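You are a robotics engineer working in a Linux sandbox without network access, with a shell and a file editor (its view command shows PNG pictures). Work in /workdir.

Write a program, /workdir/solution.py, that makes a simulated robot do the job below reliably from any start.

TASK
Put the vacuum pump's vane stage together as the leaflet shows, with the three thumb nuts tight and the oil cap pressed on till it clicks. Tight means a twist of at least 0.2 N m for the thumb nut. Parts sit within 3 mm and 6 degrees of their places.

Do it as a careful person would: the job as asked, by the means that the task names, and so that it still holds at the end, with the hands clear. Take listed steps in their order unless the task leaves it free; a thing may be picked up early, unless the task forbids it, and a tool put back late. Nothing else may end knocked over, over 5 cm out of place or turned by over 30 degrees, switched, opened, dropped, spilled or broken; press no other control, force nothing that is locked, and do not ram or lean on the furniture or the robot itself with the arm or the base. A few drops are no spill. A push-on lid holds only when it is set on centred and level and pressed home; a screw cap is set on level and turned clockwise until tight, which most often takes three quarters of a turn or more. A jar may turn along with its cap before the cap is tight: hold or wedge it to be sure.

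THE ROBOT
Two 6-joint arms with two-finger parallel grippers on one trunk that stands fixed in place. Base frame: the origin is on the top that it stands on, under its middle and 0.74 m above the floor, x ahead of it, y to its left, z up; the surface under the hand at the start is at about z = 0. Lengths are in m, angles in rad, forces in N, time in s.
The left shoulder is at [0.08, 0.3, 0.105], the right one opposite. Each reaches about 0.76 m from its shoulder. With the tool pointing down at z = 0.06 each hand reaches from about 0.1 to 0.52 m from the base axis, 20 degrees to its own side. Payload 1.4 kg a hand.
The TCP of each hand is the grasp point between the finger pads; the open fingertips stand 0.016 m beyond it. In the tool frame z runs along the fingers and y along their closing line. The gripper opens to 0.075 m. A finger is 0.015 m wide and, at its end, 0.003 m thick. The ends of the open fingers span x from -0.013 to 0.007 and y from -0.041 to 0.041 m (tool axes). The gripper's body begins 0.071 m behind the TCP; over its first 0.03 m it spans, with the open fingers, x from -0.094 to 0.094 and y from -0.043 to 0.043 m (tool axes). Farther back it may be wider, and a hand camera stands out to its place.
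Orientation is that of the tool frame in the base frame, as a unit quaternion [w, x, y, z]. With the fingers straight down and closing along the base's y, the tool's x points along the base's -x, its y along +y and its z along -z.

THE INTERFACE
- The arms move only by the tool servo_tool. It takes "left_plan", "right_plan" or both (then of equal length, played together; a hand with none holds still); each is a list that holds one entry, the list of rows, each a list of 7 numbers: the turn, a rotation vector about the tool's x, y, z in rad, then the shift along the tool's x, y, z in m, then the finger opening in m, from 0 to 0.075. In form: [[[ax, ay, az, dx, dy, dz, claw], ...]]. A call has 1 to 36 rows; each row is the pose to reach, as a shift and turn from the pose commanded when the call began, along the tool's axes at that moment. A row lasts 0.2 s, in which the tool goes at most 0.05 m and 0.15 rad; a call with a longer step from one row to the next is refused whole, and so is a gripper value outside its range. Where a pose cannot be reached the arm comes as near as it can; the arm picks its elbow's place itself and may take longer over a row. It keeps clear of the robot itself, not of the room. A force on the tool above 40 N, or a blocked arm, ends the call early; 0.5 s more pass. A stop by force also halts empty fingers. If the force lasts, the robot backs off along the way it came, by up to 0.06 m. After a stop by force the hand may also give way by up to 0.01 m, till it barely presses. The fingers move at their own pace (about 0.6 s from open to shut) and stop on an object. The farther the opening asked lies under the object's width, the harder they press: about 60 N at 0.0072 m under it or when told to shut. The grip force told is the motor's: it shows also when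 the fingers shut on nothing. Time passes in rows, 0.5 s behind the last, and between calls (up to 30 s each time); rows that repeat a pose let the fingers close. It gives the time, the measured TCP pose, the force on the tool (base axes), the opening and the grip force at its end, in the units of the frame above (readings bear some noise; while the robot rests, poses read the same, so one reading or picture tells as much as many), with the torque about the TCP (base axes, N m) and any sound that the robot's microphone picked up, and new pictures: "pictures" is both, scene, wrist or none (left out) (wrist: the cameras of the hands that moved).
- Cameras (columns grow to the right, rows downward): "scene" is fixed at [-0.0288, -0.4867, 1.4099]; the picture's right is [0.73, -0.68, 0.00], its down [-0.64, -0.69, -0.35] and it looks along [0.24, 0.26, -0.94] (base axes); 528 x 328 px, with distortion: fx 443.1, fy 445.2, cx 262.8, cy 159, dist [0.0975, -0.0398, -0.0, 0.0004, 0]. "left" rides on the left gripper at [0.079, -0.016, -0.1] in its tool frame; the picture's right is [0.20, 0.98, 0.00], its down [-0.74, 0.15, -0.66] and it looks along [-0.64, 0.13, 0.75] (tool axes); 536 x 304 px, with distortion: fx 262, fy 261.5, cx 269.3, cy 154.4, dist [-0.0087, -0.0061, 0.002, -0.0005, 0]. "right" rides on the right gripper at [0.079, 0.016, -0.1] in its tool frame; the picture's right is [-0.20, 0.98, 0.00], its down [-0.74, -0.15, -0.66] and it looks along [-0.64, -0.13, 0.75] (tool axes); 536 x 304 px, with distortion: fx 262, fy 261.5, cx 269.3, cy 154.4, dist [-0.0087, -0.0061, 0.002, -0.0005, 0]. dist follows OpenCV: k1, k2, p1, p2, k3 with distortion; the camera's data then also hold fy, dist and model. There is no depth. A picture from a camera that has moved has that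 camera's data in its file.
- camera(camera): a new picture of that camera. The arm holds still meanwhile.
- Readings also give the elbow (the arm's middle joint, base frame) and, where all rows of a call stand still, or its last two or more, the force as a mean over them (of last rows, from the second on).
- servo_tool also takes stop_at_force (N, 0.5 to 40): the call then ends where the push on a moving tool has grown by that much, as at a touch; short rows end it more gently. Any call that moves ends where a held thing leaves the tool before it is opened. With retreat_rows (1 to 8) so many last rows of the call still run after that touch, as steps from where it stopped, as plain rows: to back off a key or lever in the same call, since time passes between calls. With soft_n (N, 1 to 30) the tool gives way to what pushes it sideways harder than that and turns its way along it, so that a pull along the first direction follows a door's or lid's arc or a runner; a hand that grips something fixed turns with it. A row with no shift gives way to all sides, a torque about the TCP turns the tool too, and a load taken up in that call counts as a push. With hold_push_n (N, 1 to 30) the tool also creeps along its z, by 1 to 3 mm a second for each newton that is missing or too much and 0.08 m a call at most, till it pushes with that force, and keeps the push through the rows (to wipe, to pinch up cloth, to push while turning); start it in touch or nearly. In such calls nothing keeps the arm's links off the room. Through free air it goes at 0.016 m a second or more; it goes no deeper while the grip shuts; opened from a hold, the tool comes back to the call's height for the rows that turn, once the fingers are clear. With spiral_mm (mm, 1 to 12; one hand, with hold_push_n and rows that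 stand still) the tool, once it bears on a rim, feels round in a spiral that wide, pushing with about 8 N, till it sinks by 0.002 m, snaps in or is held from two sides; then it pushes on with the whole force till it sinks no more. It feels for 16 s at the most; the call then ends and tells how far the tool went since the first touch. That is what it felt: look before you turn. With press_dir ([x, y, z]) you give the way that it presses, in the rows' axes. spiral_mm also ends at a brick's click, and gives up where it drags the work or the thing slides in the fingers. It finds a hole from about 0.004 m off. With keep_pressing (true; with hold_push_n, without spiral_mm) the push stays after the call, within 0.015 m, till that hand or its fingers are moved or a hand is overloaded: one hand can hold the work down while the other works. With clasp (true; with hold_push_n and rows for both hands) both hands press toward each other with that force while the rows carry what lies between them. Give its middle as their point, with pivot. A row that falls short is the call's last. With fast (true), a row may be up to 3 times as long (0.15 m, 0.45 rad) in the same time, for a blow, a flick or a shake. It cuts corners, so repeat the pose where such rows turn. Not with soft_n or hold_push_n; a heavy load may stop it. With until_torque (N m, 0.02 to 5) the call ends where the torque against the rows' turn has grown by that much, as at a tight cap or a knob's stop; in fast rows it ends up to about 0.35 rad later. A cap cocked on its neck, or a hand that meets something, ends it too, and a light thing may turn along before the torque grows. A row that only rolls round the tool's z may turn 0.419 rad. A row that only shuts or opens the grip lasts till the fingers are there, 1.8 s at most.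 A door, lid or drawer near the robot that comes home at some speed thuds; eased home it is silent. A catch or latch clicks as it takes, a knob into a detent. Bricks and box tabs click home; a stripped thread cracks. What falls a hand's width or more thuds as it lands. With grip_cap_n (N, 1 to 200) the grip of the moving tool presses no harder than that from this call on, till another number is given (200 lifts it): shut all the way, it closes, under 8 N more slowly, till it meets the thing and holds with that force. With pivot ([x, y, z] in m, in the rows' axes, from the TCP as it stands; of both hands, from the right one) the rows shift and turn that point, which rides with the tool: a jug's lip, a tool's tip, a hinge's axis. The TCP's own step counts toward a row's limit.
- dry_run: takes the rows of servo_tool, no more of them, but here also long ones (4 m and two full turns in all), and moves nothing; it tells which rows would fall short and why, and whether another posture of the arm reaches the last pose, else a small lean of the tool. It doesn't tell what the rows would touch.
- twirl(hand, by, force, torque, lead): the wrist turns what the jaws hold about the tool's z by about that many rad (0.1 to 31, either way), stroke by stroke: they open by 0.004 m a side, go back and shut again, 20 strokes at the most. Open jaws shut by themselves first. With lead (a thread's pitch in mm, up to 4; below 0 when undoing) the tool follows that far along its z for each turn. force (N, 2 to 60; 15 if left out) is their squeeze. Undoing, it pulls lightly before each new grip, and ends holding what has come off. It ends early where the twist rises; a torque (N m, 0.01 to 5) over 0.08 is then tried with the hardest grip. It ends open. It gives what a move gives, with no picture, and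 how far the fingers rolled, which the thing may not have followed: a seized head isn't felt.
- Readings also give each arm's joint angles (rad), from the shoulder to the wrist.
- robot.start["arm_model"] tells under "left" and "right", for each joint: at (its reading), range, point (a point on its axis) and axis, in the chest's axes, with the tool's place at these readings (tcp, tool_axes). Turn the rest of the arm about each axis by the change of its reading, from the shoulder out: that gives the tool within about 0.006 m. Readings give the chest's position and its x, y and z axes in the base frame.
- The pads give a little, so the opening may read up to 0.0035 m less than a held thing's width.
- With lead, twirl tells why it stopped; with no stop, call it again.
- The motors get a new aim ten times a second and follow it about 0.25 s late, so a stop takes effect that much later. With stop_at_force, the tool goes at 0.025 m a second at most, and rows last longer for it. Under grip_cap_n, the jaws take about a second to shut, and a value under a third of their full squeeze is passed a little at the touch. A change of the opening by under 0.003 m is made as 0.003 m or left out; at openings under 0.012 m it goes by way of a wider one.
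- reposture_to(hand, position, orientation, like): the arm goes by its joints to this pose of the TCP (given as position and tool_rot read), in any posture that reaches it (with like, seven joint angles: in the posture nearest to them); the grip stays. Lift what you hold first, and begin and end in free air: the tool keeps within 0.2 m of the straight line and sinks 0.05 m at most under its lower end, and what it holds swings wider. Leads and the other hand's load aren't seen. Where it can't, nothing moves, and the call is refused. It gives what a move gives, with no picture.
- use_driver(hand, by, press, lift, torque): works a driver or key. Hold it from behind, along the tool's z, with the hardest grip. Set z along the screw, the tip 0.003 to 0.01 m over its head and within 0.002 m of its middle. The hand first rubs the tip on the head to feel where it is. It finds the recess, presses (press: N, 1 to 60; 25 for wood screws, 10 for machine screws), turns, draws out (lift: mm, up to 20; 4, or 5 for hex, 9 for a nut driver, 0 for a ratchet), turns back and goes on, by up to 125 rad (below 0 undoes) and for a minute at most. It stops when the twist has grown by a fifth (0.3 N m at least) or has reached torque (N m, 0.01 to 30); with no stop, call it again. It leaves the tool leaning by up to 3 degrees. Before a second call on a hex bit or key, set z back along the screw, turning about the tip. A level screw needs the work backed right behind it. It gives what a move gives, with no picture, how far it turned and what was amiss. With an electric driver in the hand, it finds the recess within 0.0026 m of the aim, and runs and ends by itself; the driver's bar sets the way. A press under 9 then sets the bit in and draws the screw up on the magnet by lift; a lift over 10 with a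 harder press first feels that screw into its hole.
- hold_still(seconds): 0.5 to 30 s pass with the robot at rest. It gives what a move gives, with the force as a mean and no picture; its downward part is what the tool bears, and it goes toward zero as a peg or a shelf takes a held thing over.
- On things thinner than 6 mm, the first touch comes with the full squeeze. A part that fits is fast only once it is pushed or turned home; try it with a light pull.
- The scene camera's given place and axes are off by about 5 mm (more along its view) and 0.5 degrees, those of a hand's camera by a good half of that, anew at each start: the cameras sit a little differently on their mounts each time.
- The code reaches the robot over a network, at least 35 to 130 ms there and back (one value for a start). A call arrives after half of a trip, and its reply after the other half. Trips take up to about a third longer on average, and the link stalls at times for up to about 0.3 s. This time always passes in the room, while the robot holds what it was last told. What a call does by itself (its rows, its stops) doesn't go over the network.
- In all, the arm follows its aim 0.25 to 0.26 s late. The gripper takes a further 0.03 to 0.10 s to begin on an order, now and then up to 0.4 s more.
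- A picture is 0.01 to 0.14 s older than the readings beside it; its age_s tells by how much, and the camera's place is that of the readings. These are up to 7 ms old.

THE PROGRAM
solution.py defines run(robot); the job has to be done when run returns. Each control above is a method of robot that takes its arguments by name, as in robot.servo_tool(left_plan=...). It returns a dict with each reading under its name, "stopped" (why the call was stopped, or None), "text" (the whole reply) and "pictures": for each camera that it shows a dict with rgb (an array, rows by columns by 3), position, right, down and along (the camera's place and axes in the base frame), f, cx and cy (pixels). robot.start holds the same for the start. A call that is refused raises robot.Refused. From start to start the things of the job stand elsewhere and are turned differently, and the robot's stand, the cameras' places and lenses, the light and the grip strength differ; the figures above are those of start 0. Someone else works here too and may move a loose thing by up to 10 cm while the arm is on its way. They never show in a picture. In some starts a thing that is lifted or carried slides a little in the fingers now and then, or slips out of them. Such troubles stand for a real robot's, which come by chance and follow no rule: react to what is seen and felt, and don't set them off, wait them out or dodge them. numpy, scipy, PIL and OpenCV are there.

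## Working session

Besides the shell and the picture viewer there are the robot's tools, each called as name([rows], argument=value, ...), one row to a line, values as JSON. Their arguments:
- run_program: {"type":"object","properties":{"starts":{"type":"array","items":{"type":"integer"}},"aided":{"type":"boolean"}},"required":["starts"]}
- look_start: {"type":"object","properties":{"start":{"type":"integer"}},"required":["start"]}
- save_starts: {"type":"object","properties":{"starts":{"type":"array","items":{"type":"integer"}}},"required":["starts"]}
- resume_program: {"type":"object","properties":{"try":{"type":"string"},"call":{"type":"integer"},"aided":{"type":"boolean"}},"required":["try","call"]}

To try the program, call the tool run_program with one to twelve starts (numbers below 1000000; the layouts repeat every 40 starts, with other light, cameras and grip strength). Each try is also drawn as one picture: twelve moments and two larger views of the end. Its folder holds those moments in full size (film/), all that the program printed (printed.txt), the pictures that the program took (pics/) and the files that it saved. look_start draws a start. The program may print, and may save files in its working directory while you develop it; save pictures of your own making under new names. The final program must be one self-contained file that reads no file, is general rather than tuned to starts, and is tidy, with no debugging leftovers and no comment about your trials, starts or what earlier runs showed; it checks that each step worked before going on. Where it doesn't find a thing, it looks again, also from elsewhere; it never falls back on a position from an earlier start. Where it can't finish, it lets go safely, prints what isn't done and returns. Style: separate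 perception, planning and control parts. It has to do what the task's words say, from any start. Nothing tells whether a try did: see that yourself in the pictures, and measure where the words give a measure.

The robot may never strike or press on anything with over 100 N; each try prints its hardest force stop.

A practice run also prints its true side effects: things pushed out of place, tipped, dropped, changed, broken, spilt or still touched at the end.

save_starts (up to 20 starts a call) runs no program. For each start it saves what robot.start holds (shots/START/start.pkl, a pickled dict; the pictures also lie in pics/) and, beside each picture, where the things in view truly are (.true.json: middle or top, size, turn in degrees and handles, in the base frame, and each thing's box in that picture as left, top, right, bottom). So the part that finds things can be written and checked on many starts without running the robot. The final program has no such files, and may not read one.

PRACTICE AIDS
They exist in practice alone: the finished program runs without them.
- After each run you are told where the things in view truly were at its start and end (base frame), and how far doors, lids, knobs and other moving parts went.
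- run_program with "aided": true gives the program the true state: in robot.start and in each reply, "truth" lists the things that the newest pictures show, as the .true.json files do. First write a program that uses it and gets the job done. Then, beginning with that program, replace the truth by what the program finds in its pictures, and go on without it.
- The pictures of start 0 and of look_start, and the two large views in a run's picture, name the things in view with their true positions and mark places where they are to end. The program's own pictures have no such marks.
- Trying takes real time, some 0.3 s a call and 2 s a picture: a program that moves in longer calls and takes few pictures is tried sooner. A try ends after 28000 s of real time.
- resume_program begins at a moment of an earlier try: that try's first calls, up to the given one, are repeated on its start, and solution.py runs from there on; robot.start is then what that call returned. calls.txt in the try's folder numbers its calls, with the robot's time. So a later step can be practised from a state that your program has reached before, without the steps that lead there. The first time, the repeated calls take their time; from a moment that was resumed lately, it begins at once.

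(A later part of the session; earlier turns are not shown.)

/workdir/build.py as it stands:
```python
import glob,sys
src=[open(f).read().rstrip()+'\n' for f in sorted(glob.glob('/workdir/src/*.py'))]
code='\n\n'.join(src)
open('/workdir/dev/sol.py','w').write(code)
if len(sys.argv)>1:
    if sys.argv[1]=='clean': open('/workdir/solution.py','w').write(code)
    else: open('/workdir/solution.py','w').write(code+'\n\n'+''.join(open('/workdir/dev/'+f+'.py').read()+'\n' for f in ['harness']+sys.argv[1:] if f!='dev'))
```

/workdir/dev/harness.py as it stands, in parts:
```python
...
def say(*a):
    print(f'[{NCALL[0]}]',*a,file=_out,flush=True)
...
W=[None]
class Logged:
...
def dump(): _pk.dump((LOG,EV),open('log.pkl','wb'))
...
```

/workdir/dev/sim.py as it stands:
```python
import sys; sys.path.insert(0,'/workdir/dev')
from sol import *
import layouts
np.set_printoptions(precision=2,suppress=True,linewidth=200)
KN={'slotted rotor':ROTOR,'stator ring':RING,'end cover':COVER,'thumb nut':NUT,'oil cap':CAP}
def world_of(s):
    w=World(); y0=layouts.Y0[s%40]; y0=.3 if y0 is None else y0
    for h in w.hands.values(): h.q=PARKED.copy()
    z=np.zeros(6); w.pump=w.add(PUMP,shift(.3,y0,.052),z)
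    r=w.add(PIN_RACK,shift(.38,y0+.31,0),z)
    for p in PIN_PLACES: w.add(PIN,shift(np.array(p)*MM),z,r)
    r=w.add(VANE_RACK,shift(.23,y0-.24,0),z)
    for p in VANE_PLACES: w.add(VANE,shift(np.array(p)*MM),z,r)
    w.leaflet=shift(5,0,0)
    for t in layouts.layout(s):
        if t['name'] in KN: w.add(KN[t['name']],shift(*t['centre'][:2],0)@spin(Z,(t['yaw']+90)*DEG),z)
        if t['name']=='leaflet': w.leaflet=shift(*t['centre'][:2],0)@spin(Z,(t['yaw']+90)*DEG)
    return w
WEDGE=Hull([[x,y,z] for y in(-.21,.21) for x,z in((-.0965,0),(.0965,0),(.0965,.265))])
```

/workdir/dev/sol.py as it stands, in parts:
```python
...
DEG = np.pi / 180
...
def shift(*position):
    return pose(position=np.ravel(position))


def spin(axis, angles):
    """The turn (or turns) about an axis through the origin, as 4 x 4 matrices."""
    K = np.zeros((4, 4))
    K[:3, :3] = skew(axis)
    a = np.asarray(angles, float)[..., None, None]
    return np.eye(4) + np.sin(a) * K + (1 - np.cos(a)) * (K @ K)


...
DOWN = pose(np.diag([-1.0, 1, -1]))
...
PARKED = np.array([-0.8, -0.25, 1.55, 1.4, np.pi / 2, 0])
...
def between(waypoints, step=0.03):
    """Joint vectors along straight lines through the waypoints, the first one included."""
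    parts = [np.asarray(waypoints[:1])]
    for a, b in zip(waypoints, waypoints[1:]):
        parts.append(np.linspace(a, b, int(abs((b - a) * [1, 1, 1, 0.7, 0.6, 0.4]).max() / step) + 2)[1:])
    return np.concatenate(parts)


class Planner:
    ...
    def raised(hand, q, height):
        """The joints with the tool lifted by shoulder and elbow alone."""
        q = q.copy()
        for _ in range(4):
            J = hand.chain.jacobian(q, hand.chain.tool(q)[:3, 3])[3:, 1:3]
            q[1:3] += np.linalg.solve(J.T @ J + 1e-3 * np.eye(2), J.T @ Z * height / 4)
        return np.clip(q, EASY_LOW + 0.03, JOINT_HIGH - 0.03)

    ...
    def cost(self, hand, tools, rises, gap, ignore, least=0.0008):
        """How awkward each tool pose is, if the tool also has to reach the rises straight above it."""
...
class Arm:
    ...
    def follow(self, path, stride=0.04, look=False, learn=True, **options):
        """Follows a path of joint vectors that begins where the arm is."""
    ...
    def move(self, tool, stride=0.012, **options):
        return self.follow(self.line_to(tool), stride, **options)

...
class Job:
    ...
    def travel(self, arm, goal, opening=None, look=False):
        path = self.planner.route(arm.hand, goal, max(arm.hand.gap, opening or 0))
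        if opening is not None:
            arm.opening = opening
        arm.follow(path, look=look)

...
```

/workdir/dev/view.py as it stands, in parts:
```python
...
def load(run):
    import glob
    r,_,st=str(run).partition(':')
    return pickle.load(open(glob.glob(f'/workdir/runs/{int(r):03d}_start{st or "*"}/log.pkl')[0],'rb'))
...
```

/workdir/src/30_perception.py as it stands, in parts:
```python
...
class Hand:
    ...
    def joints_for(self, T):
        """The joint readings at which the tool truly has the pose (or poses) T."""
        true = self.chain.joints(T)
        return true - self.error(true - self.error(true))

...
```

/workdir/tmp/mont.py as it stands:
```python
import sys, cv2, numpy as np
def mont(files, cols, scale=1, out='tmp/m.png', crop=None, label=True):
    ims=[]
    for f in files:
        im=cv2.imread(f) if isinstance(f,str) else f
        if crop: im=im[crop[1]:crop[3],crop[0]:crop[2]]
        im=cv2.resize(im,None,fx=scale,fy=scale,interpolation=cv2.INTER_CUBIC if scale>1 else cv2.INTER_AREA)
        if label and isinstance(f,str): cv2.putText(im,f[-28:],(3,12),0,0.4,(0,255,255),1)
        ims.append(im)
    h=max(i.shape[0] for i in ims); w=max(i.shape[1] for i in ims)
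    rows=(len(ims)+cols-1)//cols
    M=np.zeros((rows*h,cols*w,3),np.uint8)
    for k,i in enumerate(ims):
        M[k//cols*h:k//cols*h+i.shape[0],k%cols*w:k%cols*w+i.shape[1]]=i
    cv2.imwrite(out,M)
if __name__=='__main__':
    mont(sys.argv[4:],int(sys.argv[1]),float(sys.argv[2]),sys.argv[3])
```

```bash
cd /workdir && free -m; cat /sys/fs/cgroup/memory.max 2>/dev/null; cat /sys/fs/cgroup/memory.events 2>/dev/null; nproc; cat runs/016_start18/calls.txt | cut -c1-200; ls runs/016_start18/pics; dev/tr 16:5 38 43 v; dev/tr 16:19 40 51 v
```

```text
               total        used        free      shared  buff/cache   available
Mem:            3984         335        3633          13         234        3649
Swap:              0           0           0
2
1 0.8 s reposture_to
2 4.2 s servo_tool
3 5.0 s reposture_to
4 8.4 s servo_tool
5 9.7 s reposture_to
6 13.8 s servo_tool
000_left.json
000_left.png
000_right.json
000_right.png
000_scene.json
000_scene.png
002_left.json
002_left.png
005_right.json
005_right.png
007_left.json
007_left.png
[38]   servo_tool left rows 7 t 113.8 gap 0.0067 F [1.2, 0.3, 0.0] M [0.05, 0.02, -0.01]  
[38]      see pin rack  sup 0.91 len  348 chi   5.6 [-0.2 -0.6 -0.1  0.   0.9 -0.1]
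[38]      see rotor     sup 0.82 len  548 chi   1.6 [ 0.1 -0.1  0.1  0.4  0.3 -0.4]
[38]      see dowel pin sup 0.89 len   60 chi   2.3 [-0.2 -1.2  0.   0.3 -0.5 -0.3]
[38] in hand [-0.21 -0.17 -0.01 -1.82  0.02 -0.1 ]
[38] [('l pin', [382, 288, 52], -90.0, 0)]
[39]   servo_tool left rows 27 t 120.2 gap 0.0067 F [-1.2, 1.3, -1.6] M [0.01, 0.0, 0.02]  
[39]      see pump base sup 0.79 len 1059 chi  15.5 [-0.9 -0.1  0.1  0.8 -2.3  3.8]
[39]      see vane rack sup 0.81 len  286 chi  11.1 [-0.  -0.1 -0.  -0.1  2.2  1. ]
[39]      see end cover sup 0.77 len  616 chi   4.3 [ 0.  -0.  -0.1  0.3  0.5 -0.7]
[39]      see dowel pin sup 0.58 len   82 chi  43.4 [ 0.5  2.6  0.1 -1.7  0.2 -0.1]
[39]      see dowel pin sup 0.64 len  102 chi   4.5 [ 0.1 -0.4 -0.  -0.4  0.6  0.3]
[39]      see thumb nut sup 0.81 len   90 chi   0.0 [-0.   0.   0.  -0.1 -0.  -0. ]
[39]      see vane      sup 0.95 len  124 chi   4.5 [ 0.3 -0.1 -0.3  0.1 -0.3 -0.6]
[39] presented [ 2.56  2.22 -0.  ] [-0.66  6.64  0.24]
[40]   reposture_to left rows 0 t 121.2 gap 0.0067 F [0.6, 0.3, 0.5] M [0.01, -0.01, 0.01]  
[41]   servo_tool left rows 5 t 122.8 gap 0.0067 F [0.4, -0.9, -0.3] M [-0.04, -0.01, 0.0]  
[41]      see pump base sup 0.80 len  997 chi   1.3 [ 0.   0.1  0.1 -0.2  0.4 -0. ]
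[41]      see vane rack sup 0.81 len  280 chi   1.9 [ 0.2 -0.1  0.  -0.4  0.2  0.4]
[41]      see end cover sup 0.76 len  618 chi   0.8 [-0.   0.  -0.1  0.  -0.  -0.2]
[41]      see dowel pin sup 0.78 len   62 chi  86.6 [-7.2 -0.4  0.1  1.1  0.3  0.7]
[41]      see dowel pin sup 0.76 len  104 chi   1.5 [ 0.2 -0.  -0.  -0.2  0.4 -0. ]
[41]      see thumb nut sup 0.80 len  136 chi   0.2 [-0.   0.   0.   0.2  0.  -0.1]
[41]      see vane      sup 0.96 len  130 chi   1.0 [-0.  -0.   0.1 -0.   0.1 -0.3]
[41] hover [-7.54 -0.15 -0.  ] [-0.23 -0.99  7.32]
[42]   servo_tool left rows 6 t 124.8 gap 0.0067 F [-2.8, 3.0, -1.4] M [0.0, -0.01, -0.03]  
[42]      see pump base sup 0.79 len 1050 chi  12.8 [-0.  -0.1  0.3  1.4  0.4  0.7]
[42]      see vane rack sup 0.83 len  300 chi   6.9 [-0.   0.  -0.1  0.3 -0.   0.8]
[42]      see end cover sup 0.77 len  650 chi   1.1 [ 0.  -0.  -0.1  0.   0.1 -0.2]
[42]      see dowel pin sup 0.78 len   62 chi  30.1 [ 2.5 -3.1 -0.   0.3  0.5  0.9]
[42]      see dowel pin sup 0.71 len  100 chi   0.2 [ 0.1  0.2  0.  -0.1  0.2  0.2]
[42]      see thumb nut sup 0.80 len  154 chi   0.7 [ 0.   0.   0.   0.1  0.2 -0.1]
[42]      see vane      sup 0.94 len  124 chi   0.2 [-0.1 -0.2 -0.3  0.1  0.2 -0.2]
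[42] hover [ 1.72 -2.9   0.  ] [-3.78 -2.4   7.04]
[43]   servo_tool left rows 5 t 126.6 gap 0.0067 F [-0.4, 0.7, -1.1] M [0.0, 0.04, 0.04]  
[43]      see pump base sup 0.76 len 1126 chi   7.1 [-0.3  0.2 -0.1  0.2 -0.6  0.5]
[43]      see vane rack sup 0.84 len  306 chi   1.0 [ 0.2 -0.  -0.1  0.2 -0.3  0.4]
[43]      see end cover sup 0.75 len  622 chi   0.9 [-0.   0.  -0.   0.1  0.1 -0.2]
[43]      see dowel pin sup 0.82 len   70 chi  42.5 [-5.5 -2.3 -0.   0.2 -0.7 -0.5]
[43]      see dowel pin sup 0.66 len  100 chi   0.7 [ 0.1  0.4 -0.  -0.2  0.1 -0.1]
[43]      see thumb nut sup 0.78 len  142 chi   0.3 [-0.   0.   0.  -0.1 -0.  -0.1]
[43]      see vane      sup 0.94 len  124 chi   1.0 [-0.1 -0.1 -0.4  0.   0.1 -0.3]
[43] hover [-5.28 -2.55 -0.  ] [0.23 0.82 2.84]
[43] Traceback (most recent call last):
  File "solution.py", line 1560, in run
    for x,y in DOWELS: ins(job,Seat(PIN,pump,shift(x*MM,y*MM,-.008),8,.5))
                       ~~~^^^^^^^^^^^^^^^^^^^^^^^^^^^^^^^^^^^^^^^^^^^^^^^^
  File "solution.py", line 1545, in ins
    arm,thing=bring(job,seat)
              ~~~~~^^^^^^^^^^
  File "solution.py", line 1541, in bring
    job.carry(arm,thing,seat,seat.mouth+.004,look=True); e=job.report(thing,seat,'hover')
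    ~~~~~~~~~^^^^^^^^^^^^^^^^^^^^^^^^^^^^^^^^^^^^^^^^^^
  File "solution.py", line 1461, in carry
    return arm.move(goal @ inverse(thing.local), stride, look=look, **options)
           ~~~~~~~~^^^^^^^^^^^^^^^^^^^^^^^^^^^^^^^^^^^^^^^^^^^^^^^^^^^^^^^^^^^
  File "solution.py", line 1307, in move
    return self.follow(self.line_to(tool), stride, **options)
                       ~~~~~~~~~~~~^^^^^^
  File "solution.py", line 1303, in line_to
    raise Trouble("the arm cannot reach that pose")
<run_path>.Trouble: the arm cannot reach that pose

[40]   servo_tool left rows 7 t 124.9 gap 0.0238 F [1.0, 0.4, -0.7] M [0.02, 0.02, 0.04]  
[40]      see pin rack  sup 0.93 len  414 chi   0.9 [ 0.1 -0.2 -0.1  0.5  0.3 -0. ]
[40]      see rotor     sup 0.80 len  132 chi   2.7 [-0.   0.   0.4  0.9  0.2 -0.2]
[40]      see dowel pin sup 0.61 len   86 chi  34.2 [-0.1 -0.   0.  -0.9  0.4 -0. ]
[40] at grip [ 0.41 -0.34  0.25] [-2.04 -0.17 -0.49]
[41]   servo_tool left rows 5 t 126.6 gap 0.0238 F [-0.1, 0.3, -0.7] M [-0.01, 0.02, -0.03]  
[41]      see pin rack  sup 0.94 len  412 chi   7.1 [ 0.2 -0.1  0.2  0.1  1.2 -0.1]
[41]      see rotor     sup 0.75 len  158 chi   5.2 [-0.  -0.   0.5  0.8  0.5 -0.2]
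[41]      see dowel pin sup 0.72 len   84 chi   0.5 [ 0.2  0.6  0.  -0.2  0.2 -0.1]
[41] at grip [-0.24  0.22 -0.37] [ 0.03  0.29 -0.19]
[42]   servo_tool left rows 4 t 128.2 gap 0.0067 F [0.7, 0.7, -0.1] M [-0.03, 0.0, 0.01]  
[42] gap 6.7 8.0 49.9
[43]   servo_tool left rows 7 t 130.2 gap 0.0067 F [0.3, -0.2, -0.8] M [0.0, -0.01, 0.01]  
[43]      see pin rack  sup 0.97 len  338 chi   4.0 [ 0.3  0.  -0.1 -0.2 -0.6 -0.1]
[43]      see rotor     sup 0.83 len  352 chi   0.4 [ 0.  -0.   0.1  0.3 -0.  -0.1]
[43]      see dowel pin sup 0.64 len   70 chi  57.0 [ 7.8 -7.2  0.   0.6  0.3  0.2]
[43] in hand [ -0.65 -10.26  -0.46   5.54  -0.44  -0.46]
[43] [('l pin', [381, 433, 51], -90.0, 1)]
[44]   servo_tool left rows 33 t 137.8 gap 0.0065 F [-0.9, 0.0, -0.1] M [0.01, 0.01, 0.05]  
[44]      see pump base sup 0.79 len 1398 chi  20.8 [-0.4  0.2  0.  -1.7  0.   1.7]
[44]      see stator ri sup 0.76 len  808 chi  18.2 [ 0.1 -0.3  0.2  0.6  1.   0.3]
[44]      see dowel pin sup 0.80 len   66 chi 124.0 [-6.9  6.7 -0.  -0.5 -0.3  0.4]
[44]      see thumb nut sup 0.75 len  264 chi   3.8 [-0.1 -0.   0.   0.1 -0.5  0.1]
[44]      see oil cap   sup 0.68 len  122 chi  10.3 [ 0.   0.   0.9  0.4 -3.  -0.1]
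[44] presented [-7.88  6.66  0.  ] [-0.68 -2.3   8.19]
[45]   reposture_to left rows 0 t 138.8 gap 0.0065 F [0.6, 0.8, -0.5] M [0.05, 0.01, 0.0]  
[46]   servo_tool left rows 6 t 140.6 gap 0.0065 F [0.7, 0.3, 0.2] M [0.01, -0.04, 0.01]  
[46]      see pump base sup 0.83 len 1428 chi   4.4 [-0.1  0.   0.  -1.  -0.6  0.2]
[46]      see stator ri sup 0.73 len  754 chi   9.9 [ 0.  -0.1  0.1  0.6  0.8 -0.2]
[46]      see dowel pin sup 0.83 len   62 chi   0.3 [-0.1 -0.1  0.   0.3  0.2 -0.2]
[46]      see thumb nut sup 0.76 len  290 chi   3.4 [-0.1 -0.  -0.   0.1 -0.3  0.2]
[46]      see oil cap   sup 0.66 len  122 chi   0.2 [ 0.  -0.   0.   0.  -0.1 -0.2]
[46] hover [-0.66  0.21  0.  ] [-1.24 -2.4   2.97]
[47]   servo_tool left rows 5 t 142.4 gap 0.0065 F [0.4, -0.5, -0.2] M [-0.02, -0.02, -0.01]  
[47]      see pump base sup 0.82 len 1443 chi   5.5 [-0.  -0.1 -0.2 -0.4 -0.3  0.1]
[47]      see stator ri sup 0.74 len  752 chi   3.4 [-0.  -0.1  0.1  0.5  0.4 -0.1]
[47]      see dowel pin sup 0.78 len   70 chi  12.9 [ 2.5 -1.8 -0.  -0.5 -0.9  1.3]
[47]      see thumb nut sup 0.77 len  292 chi   3.3 [-0.1 -0.   0.   0.  -0.3  0.2]
[47]      see oil cap   sup 0.63 len  120 chi   0.6 [ 0.  -0.   0.  -0.1  0.1 -0.2]
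[47] hover [ 1.71 -1.11  0.  ] [-1.08 -2.29  5.36]
[48]   servo_tool left rows 5 t 144.1 gap 0.0065 F [0.0, 0.4, -0.5] M [-0.02, 0.01, -0.01]  
[48]      see pump base sup 0.81 len 1439 chi   4.5 [ 0.1 -0.1 -0.2 -0.1 -0.5 -0. ]
[48]      see stator ri sup 0.75 len  734 chi   3.6 [-0.  -0.1  0.2  0.4  0.4 -0.2]
[48]      see dowel pin sup 0.75 len   70 chi   2.8 [ 0.8 -0.8  0.1  0.  -0.2  0.1]
[48]      see thumb nut sup 0.75 len  300 chi   1.8 [-0.1 -0.   0.   0.  -0.2  0.2]
[48]      see oil cap   sup 0.68 len  126 chi   0.1 [ 0.  -0.   0.  -0.1 -0.2 -0.2]
[48] hover [ 0.66 -0.6   0.  ] [ 2.11 -0.18  4.69]
[49]   servo_tool left rows 5 t 145.9 gap 0.0065 F [1.2, -1.8, -0.1] M [0.01, 0.01, 0.04]  
[49]      see pump base sup 0.81 len 1447 chi   1.4 [ 0.  -0.  -0.1 -0.2 -0.1  0.2]
[49]      see stator ri sup 0.76 len  678 chi   6.8 [-0.  -0.1  0.2  0.5  0.6 -0.1]
[49]      see dowel pin sup 0.75 len   68 chi   0.0 [-0.2  0.2 -0.   0.1  0.2 -0.3]
[49]      see thumb nut sup 0.74 len  294 chi   1.9 [-0.1 -0.  -0.   0.1 -0.2  0.2]
[49]      see oil cap   sup 0.67 len  124 chi   0.1 [ 0.  -0.   0.  -0.1 -0.2 -0.2]
[49] hover [0.08 0.08 0.  ] [0.07 2.36 4.36]
[49] [('l pin', [322, 55, 71], 91.0, 3)]
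[50]   servo_tool left rows 5 t 147.6 gap 0.0065 F [-0.2, 0.8, 1.7] M [-0.03, 0.0, 0.01]  
[50]      see pump base sup 0.82 len 1463 chi   1.8 [ 0.1  0.   0.1  0.2  0.3 -0.2]
[50]      see stator ri sup 0.77 len  662 chi   8.2 [-0.  -0.1  0.2  0.4  0.6 -0. ]
[50]      see dowel pin sup 0.78 len   64 chi   6.4 [ 1.4 -1.2  0.   0.  -0.2  0.4]
[50]      see thumb nut sup 0.75 len  298 chi   0.8 [-0.1 -0.   0.   0.1 -0.   0.2]
[50]      see oil cap   sup 0.69 len  124 chi   0.2 [ 0.  -0.   0.1  0.  -0.1 -0.2]
[50] down [ 1.2   0.07 -0.  ] [-0.02  1.59  3.36]
[51]   servo_tool left rows 2 t 165.2 gap 0.0065 F [-1.5, 0.5, 7.2] M [-0.03, 0.02, 0.05]  {'the left tool went since the first touch': [-0.0003, -0.0003, 0.0]}
[51]      see pump base sup 0.82 len 1433 chi   3.8 [ 0.   0.1 -0.1 -0.   0.4 -0.2]
[51]      see stator ri sup 0.75 len  610 chi   4.9 [ 0.  -0.1  0.1  0.5  0.4  0.1]
[51]      see dowel pin sup 0.79 len   78 chi   0.7 [ 0.9 -0.6  0.  -0.2 -0.3  0.8]
[51]      see thumb nut sup 0.77 len  292 chi   0.6 [-0.1 -0.   0.   0.  -0.   0.2]
[51]      see oil cap   sup 0.69 len  126 chi   0.0 [ 0.  -0.   0.  -0.  -0.1 -0.1]
[51] spiral [1.76 1.6  0.  ] [-0.76  1.95  3.71]
[51] [('l pin', [322, 55, 69], 91.0, 3)]
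[51] Traceback (most recent call last):
  File "solution.py", line 1560, in run
    for x,y in DOWELS: ins(job,Seat(PIN,pump,shift(x*MM,y*MM,-.008),8,.5))
                       ~~~^^^^^^^^^^^^^^^^^^^^^^^^^^^^^^^^^^^^^^^^^^^^^^^^
  File "solution.py", line 1552, in ins
    if e[5]>seat.release+.004: raise Trouble('stuck')
                               ^^^^^^^^^^^^^^^^^^^^^^
<run_path>.Trouble: stuck
```

```bash
cd /workdir && python dev/view.py 16:19 43 44 46 49 50 51 -z 15 -s 5 -c 3 && cp tmp/a.png tmp/b.png && python dev/view.py 16:5 38 39 41 42 43 27 -z 15 -s 5 -c 3
```

```text
(no output)
```

View /workdir/tmp/b.png

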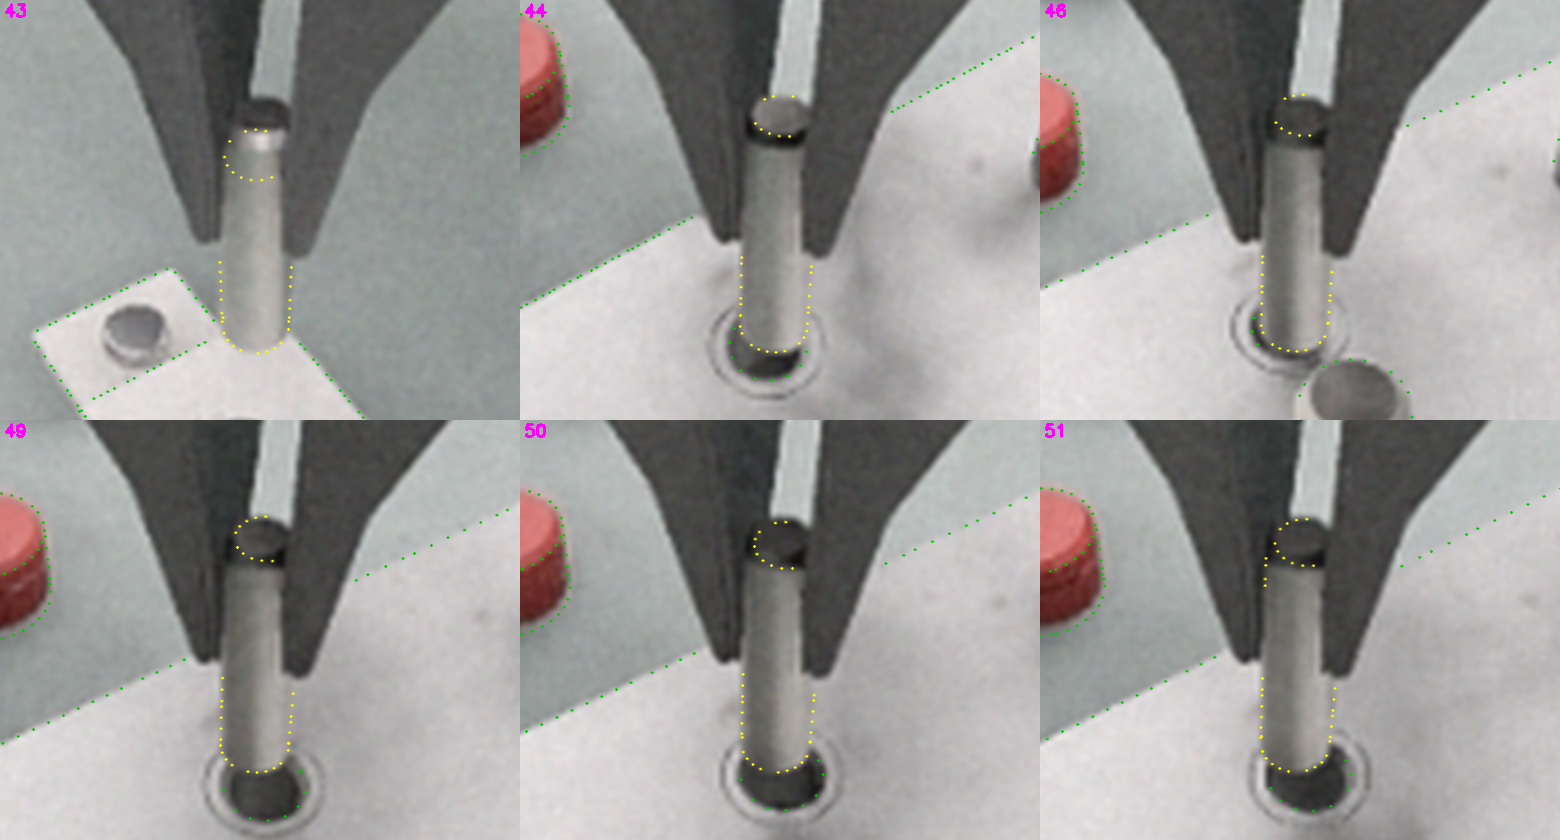

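View /workdir/tmp/a.png

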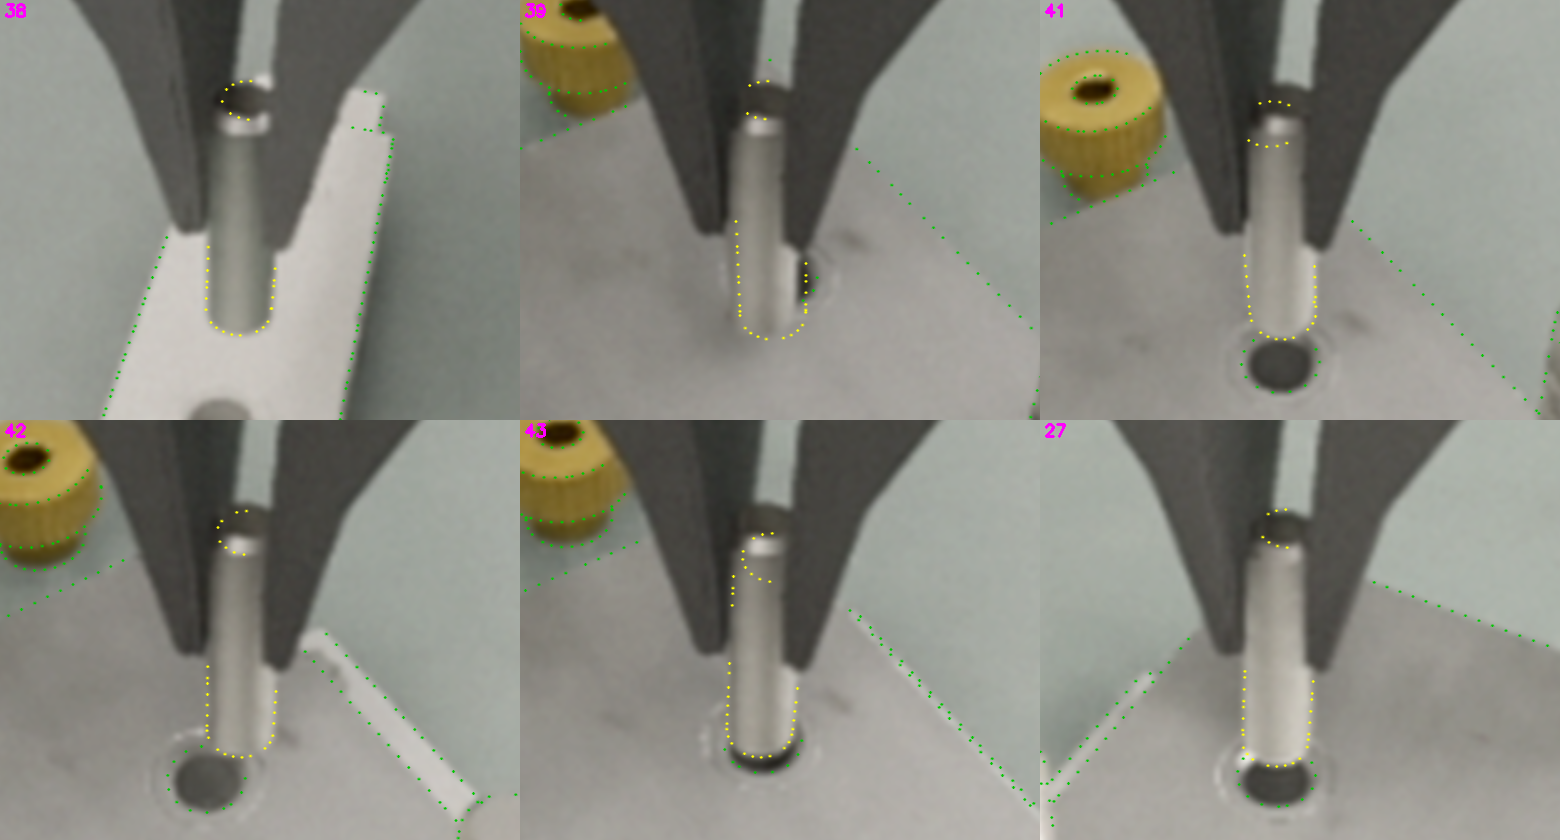

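```bash
cd /workdir && cat tmp/det.py; cat > tmp/lagv.py <<'EOF'
import sys; sys.path.insert(0,'/workdir/dev')
from view import *
np.set_printoptions(precision=1,suppress=True,linewidth=200)
LOG,EV=load(sys.argv[1])
for e in EV:
    if e['ev']=='follow' and int(sys.argv[2])<=e['n']<=int(sys.argv[3]):
        print(e['n'],e['hand'][0],len(e['marks']),'move',1e3*(e['marks'][-1]-e['start']),'miss',1e3*(e['end']-e['marks'][-1]),'comp',1e3*(e['aims'][-2]-e['aims'][-1]),'dr',1e3*(e['aims'][-1]-e['marks'][-1])[1:3])
EOF
python tmp/lagv.py 16:19 0 50
```

```text
import sys,pickle,time,glob; sys.path.insert(0,'/workdir/dev')
from sim import *
import sol
def truthset(s,LOG):
    w=world_of(s)
    if s==1: w.leaflet=shift(.58,-.357,0)@spin(Z,-11*DEG)
    w.add(LEAFLET,w.leaflet,np.zeros(6))
    for n,k,r in LOG:
        for t in r.get('truth',[]) if isinstance(r,dict) else []:
            if t['name']=='thumb nut' and all(norm(o.pose()[:2,3]-t['centre'][:2])>.01 for o in w.all(NUT)): w.add(NUT,shift(*t['centre'][:2],0),np.zeros(6))
            if t['name']=='oil cap' and not w.all(CAP): w.add(CAP,shift(*t['centre'][:2],0),np.zeros(6))
    return w
NEED={PUMP:1,LEAFLET:1,RING:1,COVER:1,VANE_RACK:1,PIN_RACK:1,ROTOR:1,NUT:3,CAP:1}
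LAST=[]
def tr(what,*a):
    if what=='found': LAST[:]=a
sol.trace=tr
for d in sys.argv[1:]:
    s=int(d.split('start')[1]); LOG,EV=pickle.load(open(d+'/log.pkl','rb')); tw=truthset(s,LOG); w=World(); t0=time.time(); o=[]; views=0
    for n,(name,k,r) in enumerate(LOG):
        for h in w.hands.values():
            if h.name+'_position' in r: h.moved_to(read_joints(r,h)); h.gap=r[h.name+'_finger_gap']
        for c,p in (r.get('pictures') or {}).items():
            if c=='scene' or n==0: continue
            h=w.hands[c]; w.look(h,p)
            if h.gap>.01: continue
            views+=1
            for kind,cnt in NEED.items():
                while len(w.all(kind))<cnt:
                    t=w.discover(h,kind)
                    if t is None: break
                    t.view=views
                    true=min(tw.all(t.kind),key=lambda o:norm(o.pose()[:2,3]-t.pose()[:2,3])); dy=min(abs(yaw_of(inverse(true.pose()@u)@t.pose())) for u in t.kind.turns)/DEG
                    if norm(true.pose()[:2,3]-t.pose()[:2,3])>.07 or (dy>10 and not kind.round):
                        im=p['rgb'][:,:,::-1].copy(); T=inverse(h.camera.pose())@t.pose()
                        for u in Outline(w.picture,t.shape,T,w.blockers(h,t)).at(T)[0]: cv2.circle(im,(int(u[0]),int(u[1])),0,(255,0,255),-1)
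                        cv2.putText(im,f'{s} {kind.name} {LAST[1]:.2f} {LAST[2]:.0f}',(4,296),0,.55,(0,255,255),2); cv2.imwrite(f'tmp/bad_{s}_{n}_{kind.name[:4]}.png',im)
    for t in w.things:
        if t.parent is None:
            true=min(tw.all(t.kind),key=lambda o:norm(o.pose()[:2,3]-t.pose()[:2,3])); dy=min(abs(yaw_of(inverse(true.pose()@u)@t.pose())) for u in t.kind.turns)/DEG
            o.append(f"{t.name[-4:]}@{t.view}:{norm(true.pose()[:2,3]-t.pose()[:2,3])*1e3:.0f}"+('' if t.kind.round or dy<3 else f'/{dy:.0f}deg'))
    print(s,round(time.time()-t0),*o,'MISSING',[k.name for k,c in NEED.items() if len(w.all(k))<c],flush=True)
2 l 11 move [-812.4 -684.   215.2   30.2   22.7  -19.7] miss [  3.8   8.2 -18.3   8.4   7.8   2.2] comp [-10.  -17.4  21.4  24.   22.  -18. ] dr [-1.6 -4.7]
4 r 11 move [-809.8 -697.8  261.5  -13.5   19.3  -15.8] miss [  4.2 -10.1  -0.    3.4   8.8  -1.8] comp [-10.  -17.4  21.4 -24.   22.  -18. ] dr [-1.6 -4.7]
6 r 16 move [ 503.6   41.   226.7 -123.1 -849.5 1862.5] miss [  1.9   2.5 -10.2   3.1  11.5   0.2] comp [ 11.3  13.6  21.6 -26.2 -17.1  17. ] dr [ 0.1 -4.9]
8 r 9 move [ 645.4  299.1 -360.2  144.1   45.6 -414.8] miss [ 0.7  4.4 -8.4  1.5 -5.4  4.2] comp [ 10.7  16.7 -23.5  27.3  21.2 -17. ] dr [-1.5 -3.2]
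10 r 15 move [-1325.2  -328.9   215.1  -111.1   -18.    482. ] miss [-6.9 -0.5 -0.6  6.4 -7.4 -8.7] comp [-10.6 -11.5  20.8 -26.7 -18.4  17.9] dr [-1.3 -0.8]
12 r 19 move [  176.2    -7.5   -62.5    75.7   814.5 -1923.5] miss [-4.4  3.  -3.6  6.8 -7.1  1.5] comp [  9.4  -2.7 -20.7  27.7  22.5 -19.3] dr [-0.9 -0.4]
14 l 19 move [-173.3   -0.7   82.2  -89.9 -813.8 1929.6] miss [ -0.2 -13.7  12.1   1.2  11.9  -7.4] comp [-11.2  -0.6  28.4 -19.1 -17.5  19.2] dr [-3.2 -1.9]
16 l 7 move [ 492.3  120.   -71.   129.1   30.  -216.6] miss [-2.4 -5.   2.6 -9.7 -5.2  4.1] comp [ 11.1  22.8 -24.3  19.6  21.6 -21.8] dr [-3.3 -3.4]
18 l 10 move [-987.6    4.1  181.8 -206.9  -61.7  116.6] miss [-7.4  4.1 -1.2 16.1 -3.4 -8.8] comp [-11.8   7.3  25.7 -21.8 -23.1  22.7] dr [-1.9 -4.9]
20 l 25 move [ 1211.    421.2   -17.6  -244.8   845.4 -1819.4] miss [  0.6   3.2 -17.7  -5.3  -6.3   2.1] comp [ 10.9  30.4 -11.1 -23.8  22.1 -24.4] dr [-2.6 -3.7]
22 l 4 move [   3.9   27.    92.6 -100.3   10.6   14.4] miss [ 0.4  7.9  2.2  2.2 -1.6 10.8] comp [  8.6  29.4  25.4 -22.9  23.1  24.7] dr [-3.6 -3.5]
23 l 2 move [ -2.6  -5.9  -5.6  -1.    0.3 -11.7] miss [  2.4  -3.  -11.3   0.6   1.1  -6.3] comp [-10.8 -28.1 -25.  -14.3   4.2 -23.4] dr [-5.  -4.1]
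24 l 2 move [-1.3  4.4 10.3 -0.1 -4.1  6.6] miss [2.1 0.2 6.9 1.4 1.  7.8] comp [ -8.7  28.1  25.   -1.3 -23.3  22.8] dr [-5. -4.]
26 l 4 move [ -0.  -27.  -86.5 113.6  -0.    0. ] miss [-0.1 -4.7 -7.5 -4.5  0.1 -0.1] comp [  0.  -28.  -24.5  23.1   0.   -0. ] dr [-5.  -5.6]
27 l 23 move [  863.6  -123.     46.8   270.2  -111.9 -1768.2] miss [-1.2  3.4  5.3  0.1 -2.8  4. ] comp [ 10.8  25.   22.9  24.  -23.3 -21.9] dr [-2.7 -3.3]
29 l 2 move [ -3.6 -11.4  28.9 -24.2  -5.8  -3.8] miss [ 1.3 -1.1  4.9  0.   0.4 -8. ] comp [-11.  -24.4  22.3 -24.  -22.8 -22.3] dr [-3.4 -4.3]
30 l 2 move [-1.8  0.7 -3.9  0.4  1.2 -1.8] miss [-0.1  0.  -8.  -0.5  1.  -2.2] comp [-11.   11.2 -22.    5.4  17.1 -22.3] dr [-3.2 -5.3]
31 l 2 move [-0.8  0.1  8.4  0.1  0.9 -0.8] miss [ 1.4 -0.8 -0.2 -0.5 -1.5  0.1] comp [ -5.4   2.   22.    1.7  13.4 -10.9] dr [-3.2 -5.3]
32 l 2 move [  0.1   5.5  34.6 -39.3   2.2   0.2] miss [  1.1   1.6 -15.   16.3  -1.   -0.6] comp [  0.8  24.2  21.9 -24.   22.8   2.3] dr [-3.2 -5.2]
35 l 2 move [ -7.9  28.  -36.4  37.7  -9.6  -8.1] miss [ 1.   1.2 -1.3  3.2 -1.9 -2.9] comp [-11.   24.3 -21.9  24.  -22.8 -22.3] dr [-3.2 -5.2]
37 l 4 move [   0.   -12.9 -104.5  117.4   -0.     0. ] miss [ -0.3  -1.2 -12.3  -0.5  -0.2  -0.9] comp [  0.  -24.3 -22.   24.   -0.   -0. ] dr [-3.2 -5.3]
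38 l 27 move [-996.4  190.7  -77.6 -266.9  177.5 2161.3] miss [-0.4  2.8 -1.3 -5.9 -0.1 -8. ] comp [-11.   26.2 -21.  -24.   22.8  22.3] dr [-3.5 -3.1]
40 l 4 move [  -0.2   28.5   87.1 -114.1    7.6    4.7] miss [-0.3 -2.   5.8  2.7  1.8  4.8] comp [ -0.4  25.8  20.7 -23.5  22.8  22.4] dr [-4.3 -2.6]
41 l 2 move [-3.  -1.1 -1.7 -5.6 -4.8 -7.9] miss [-0.2  0.7 -0.5 -2.1  2.9 -4.2] comp [-10.9 -17.8 -20.3 -23.7 -22.7 -22.9] dr [-3.8 -3.7]
43 l 4 move [  0.  -24.2 -88.1 112.4  -0.   -0. ] miss [ 1.1 -2.9  1.6 -4.9 -0.7  0.4] comp [  0.  -26.  -20.4  23.7   0.   -0. ] dr [-3.8 -3.9]
44 l 29 move [ 1257.4    19.5  -124.8   266.4   -52.1 -1885.6] miss [ 2.7  4.9  2.8  4.1  2.1 12.4] comp [ 0.  25.3 20.3  0.   0.   0. ] dr [-2.9 -4. ]
46 l 3 move [ -93.4  -15.    13.5  -10.7 -177.7  -96.2] miss [-1.1  0.3  3.5 -0.6  8.6  0.2] comp [-10.9 -24.8  20.1 -24.1 -22.7 -22.6] dr [-4.  -4.7]
47 l 2 move [  1.   -3.3  -0.3  -2.  -10.9   0.9] miss [ 0.4  2.3  0.7  1.   1.3 -1.5] comp [  6.6 -24.9  -3.4 -24.  -23.6  12.1] dr [-4.  -5.5]
48 l 2 move [25.8 10.4 -6.1 -1.2 34.6 26.6] miss [ 1.7 -4.5  5.  -0.6 -6.4  3.3] comp [ 10.8  24.9 -19.9 -18.1  23.7  22.6] dr [-4.  -5.4]
49 l 2 move [ 4.8  7.5 -6.2 -1.1 15.5  5.1] miss [ 3.6  4.3 -8.3  1.  -1.8  9.4] comp [ 10.7  25.3 -20.2 -16.4  24.2  22.3] dr [-3.  -6.7]
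50 l 2 move [ -4.6  -0.5  41.9 -38.9   0.1  -4.6] miss [  3.2 -10.4 -18.1  16.9   0.5   2.7] comp [-10.7  -1.1  19.8 -24.    1.4 -22.3] dr [-3.9 -5.1]
```

```bash
cd /workdir && cat > tmp/lagd.py <<'EOF'
import sys,glob,pickle; sys.path.insert(0,'/workdir/dev')
from sol import *
np.set_printoptions(precision=1,suppress=True,linewidth=200)
D={}
for f in sorted(glob.glob('/workdir/runs/*/log.pkl')):
    try: LOG,EV=pickle.load(open(f,'rb'))
    except Exception as e: continue
    E=[e for e in EV if isinstance(e,dict) and e.get('ev')=='follow']
    if len(E)>3: D[f.split('/')[-2]]=E; print(f.split('/')[-2],len(E),sum(len(e['marks'])<6 for e in E),end='; ')
pickle.dump(D,open('/workdir/tmp/lagd.pkl','wb'))
EOF
python tmp/lagd.py; python -c "import matplotlib; print(matplotlib.__version__)"; ls tmp | head -80 | tr '\n' ' '
```

```text
010_start5 25 13; 012_start5 30 21; 013_start5 22 18; 014_start0 14 2; 014_start11 14 2; 014_start12 14 2; 014_start18 14 2; 014_start23 14 2; 014_start26 14 2; 014_start28 14 2; 014_start32 14 2; 014_start34 14 2; 014_start39 14 2; 014_start4 14 2; 014_start7 14 2; 015_start1 14 0; 015_start14 13 0; 015_start18 14 0; 015_start23 13 0; 015_start27 14 0; 015_start34 13 0; 015_start6 13 0; 015_start9 14 0; 016_start19 31 18; 016_start5 24 11; a.png a0.png a1.png a2.png a3.png a4.png b.png ba0.py cal.py cover.py d1.pkl d2.pkl det.py det2.py feas.py fing.py fing0.pkl fing2.py fr.py gb.pkl gb.py gb2.pkl gb2.py gb3.py kin0.py lagd.pkl lagd.py lagv.py leaf.py mont.py o1.txt o2.txt t.py tab.py Traceback (most recent call last):
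  File "<string>", line 1, in <module>
    import matplotlib; print(matplotlib.__version__)
    ^^^^^^^^^^^^^^^^^
ModuleNotFoundError: No module named 'matplotlib'
```

```bash
cd /workdir && cat > dev/e3.py <<'EOF'
def run(robot):
    robot=Logged(robot); job=Job(robot); w=W[0]=job.world; rng=np.random.default_rng(int(1e4*robot.start['left_position'][0]))
    try:
        for arm in job.arms.values(): arm.follow(between([arm.hand.q, job.planner.raised(arm.hand, arm.hand.q, 0.1), PARKED]))
        arm=job.arms['left']; h=arm.hand; n=0
        while n<9:
            T=shift(rng.uniform(.15,.36),rng.uniform(0,.45),.16)@spin(Z,rng.uniform(-3,3))@spin(Y,-rng.uniform(-10,30)*DEG)@DOWN
            if not np.isfinite(job.planner.cost(h,T[None],(0,.03),.075,None)[0]): continue
            n+=1
            job.travel(arm,h.joints_for(shift(0,0,.03)@T)); arm.move(T)
            for k in range(3): arm.move(shift(rng.normal(0,.002,3))@T)
            arm.move(shift(0,0,-.008)@T); arm.move(shift(0,0,-.008)@T); arm.move(shift(0,0,.03)@T)
    except Exception: say(_tb.format_exc()); print(_tb.format_exc()[-300:])
    dump()
EOF
python build.py e3
```

```text
(no output)
```

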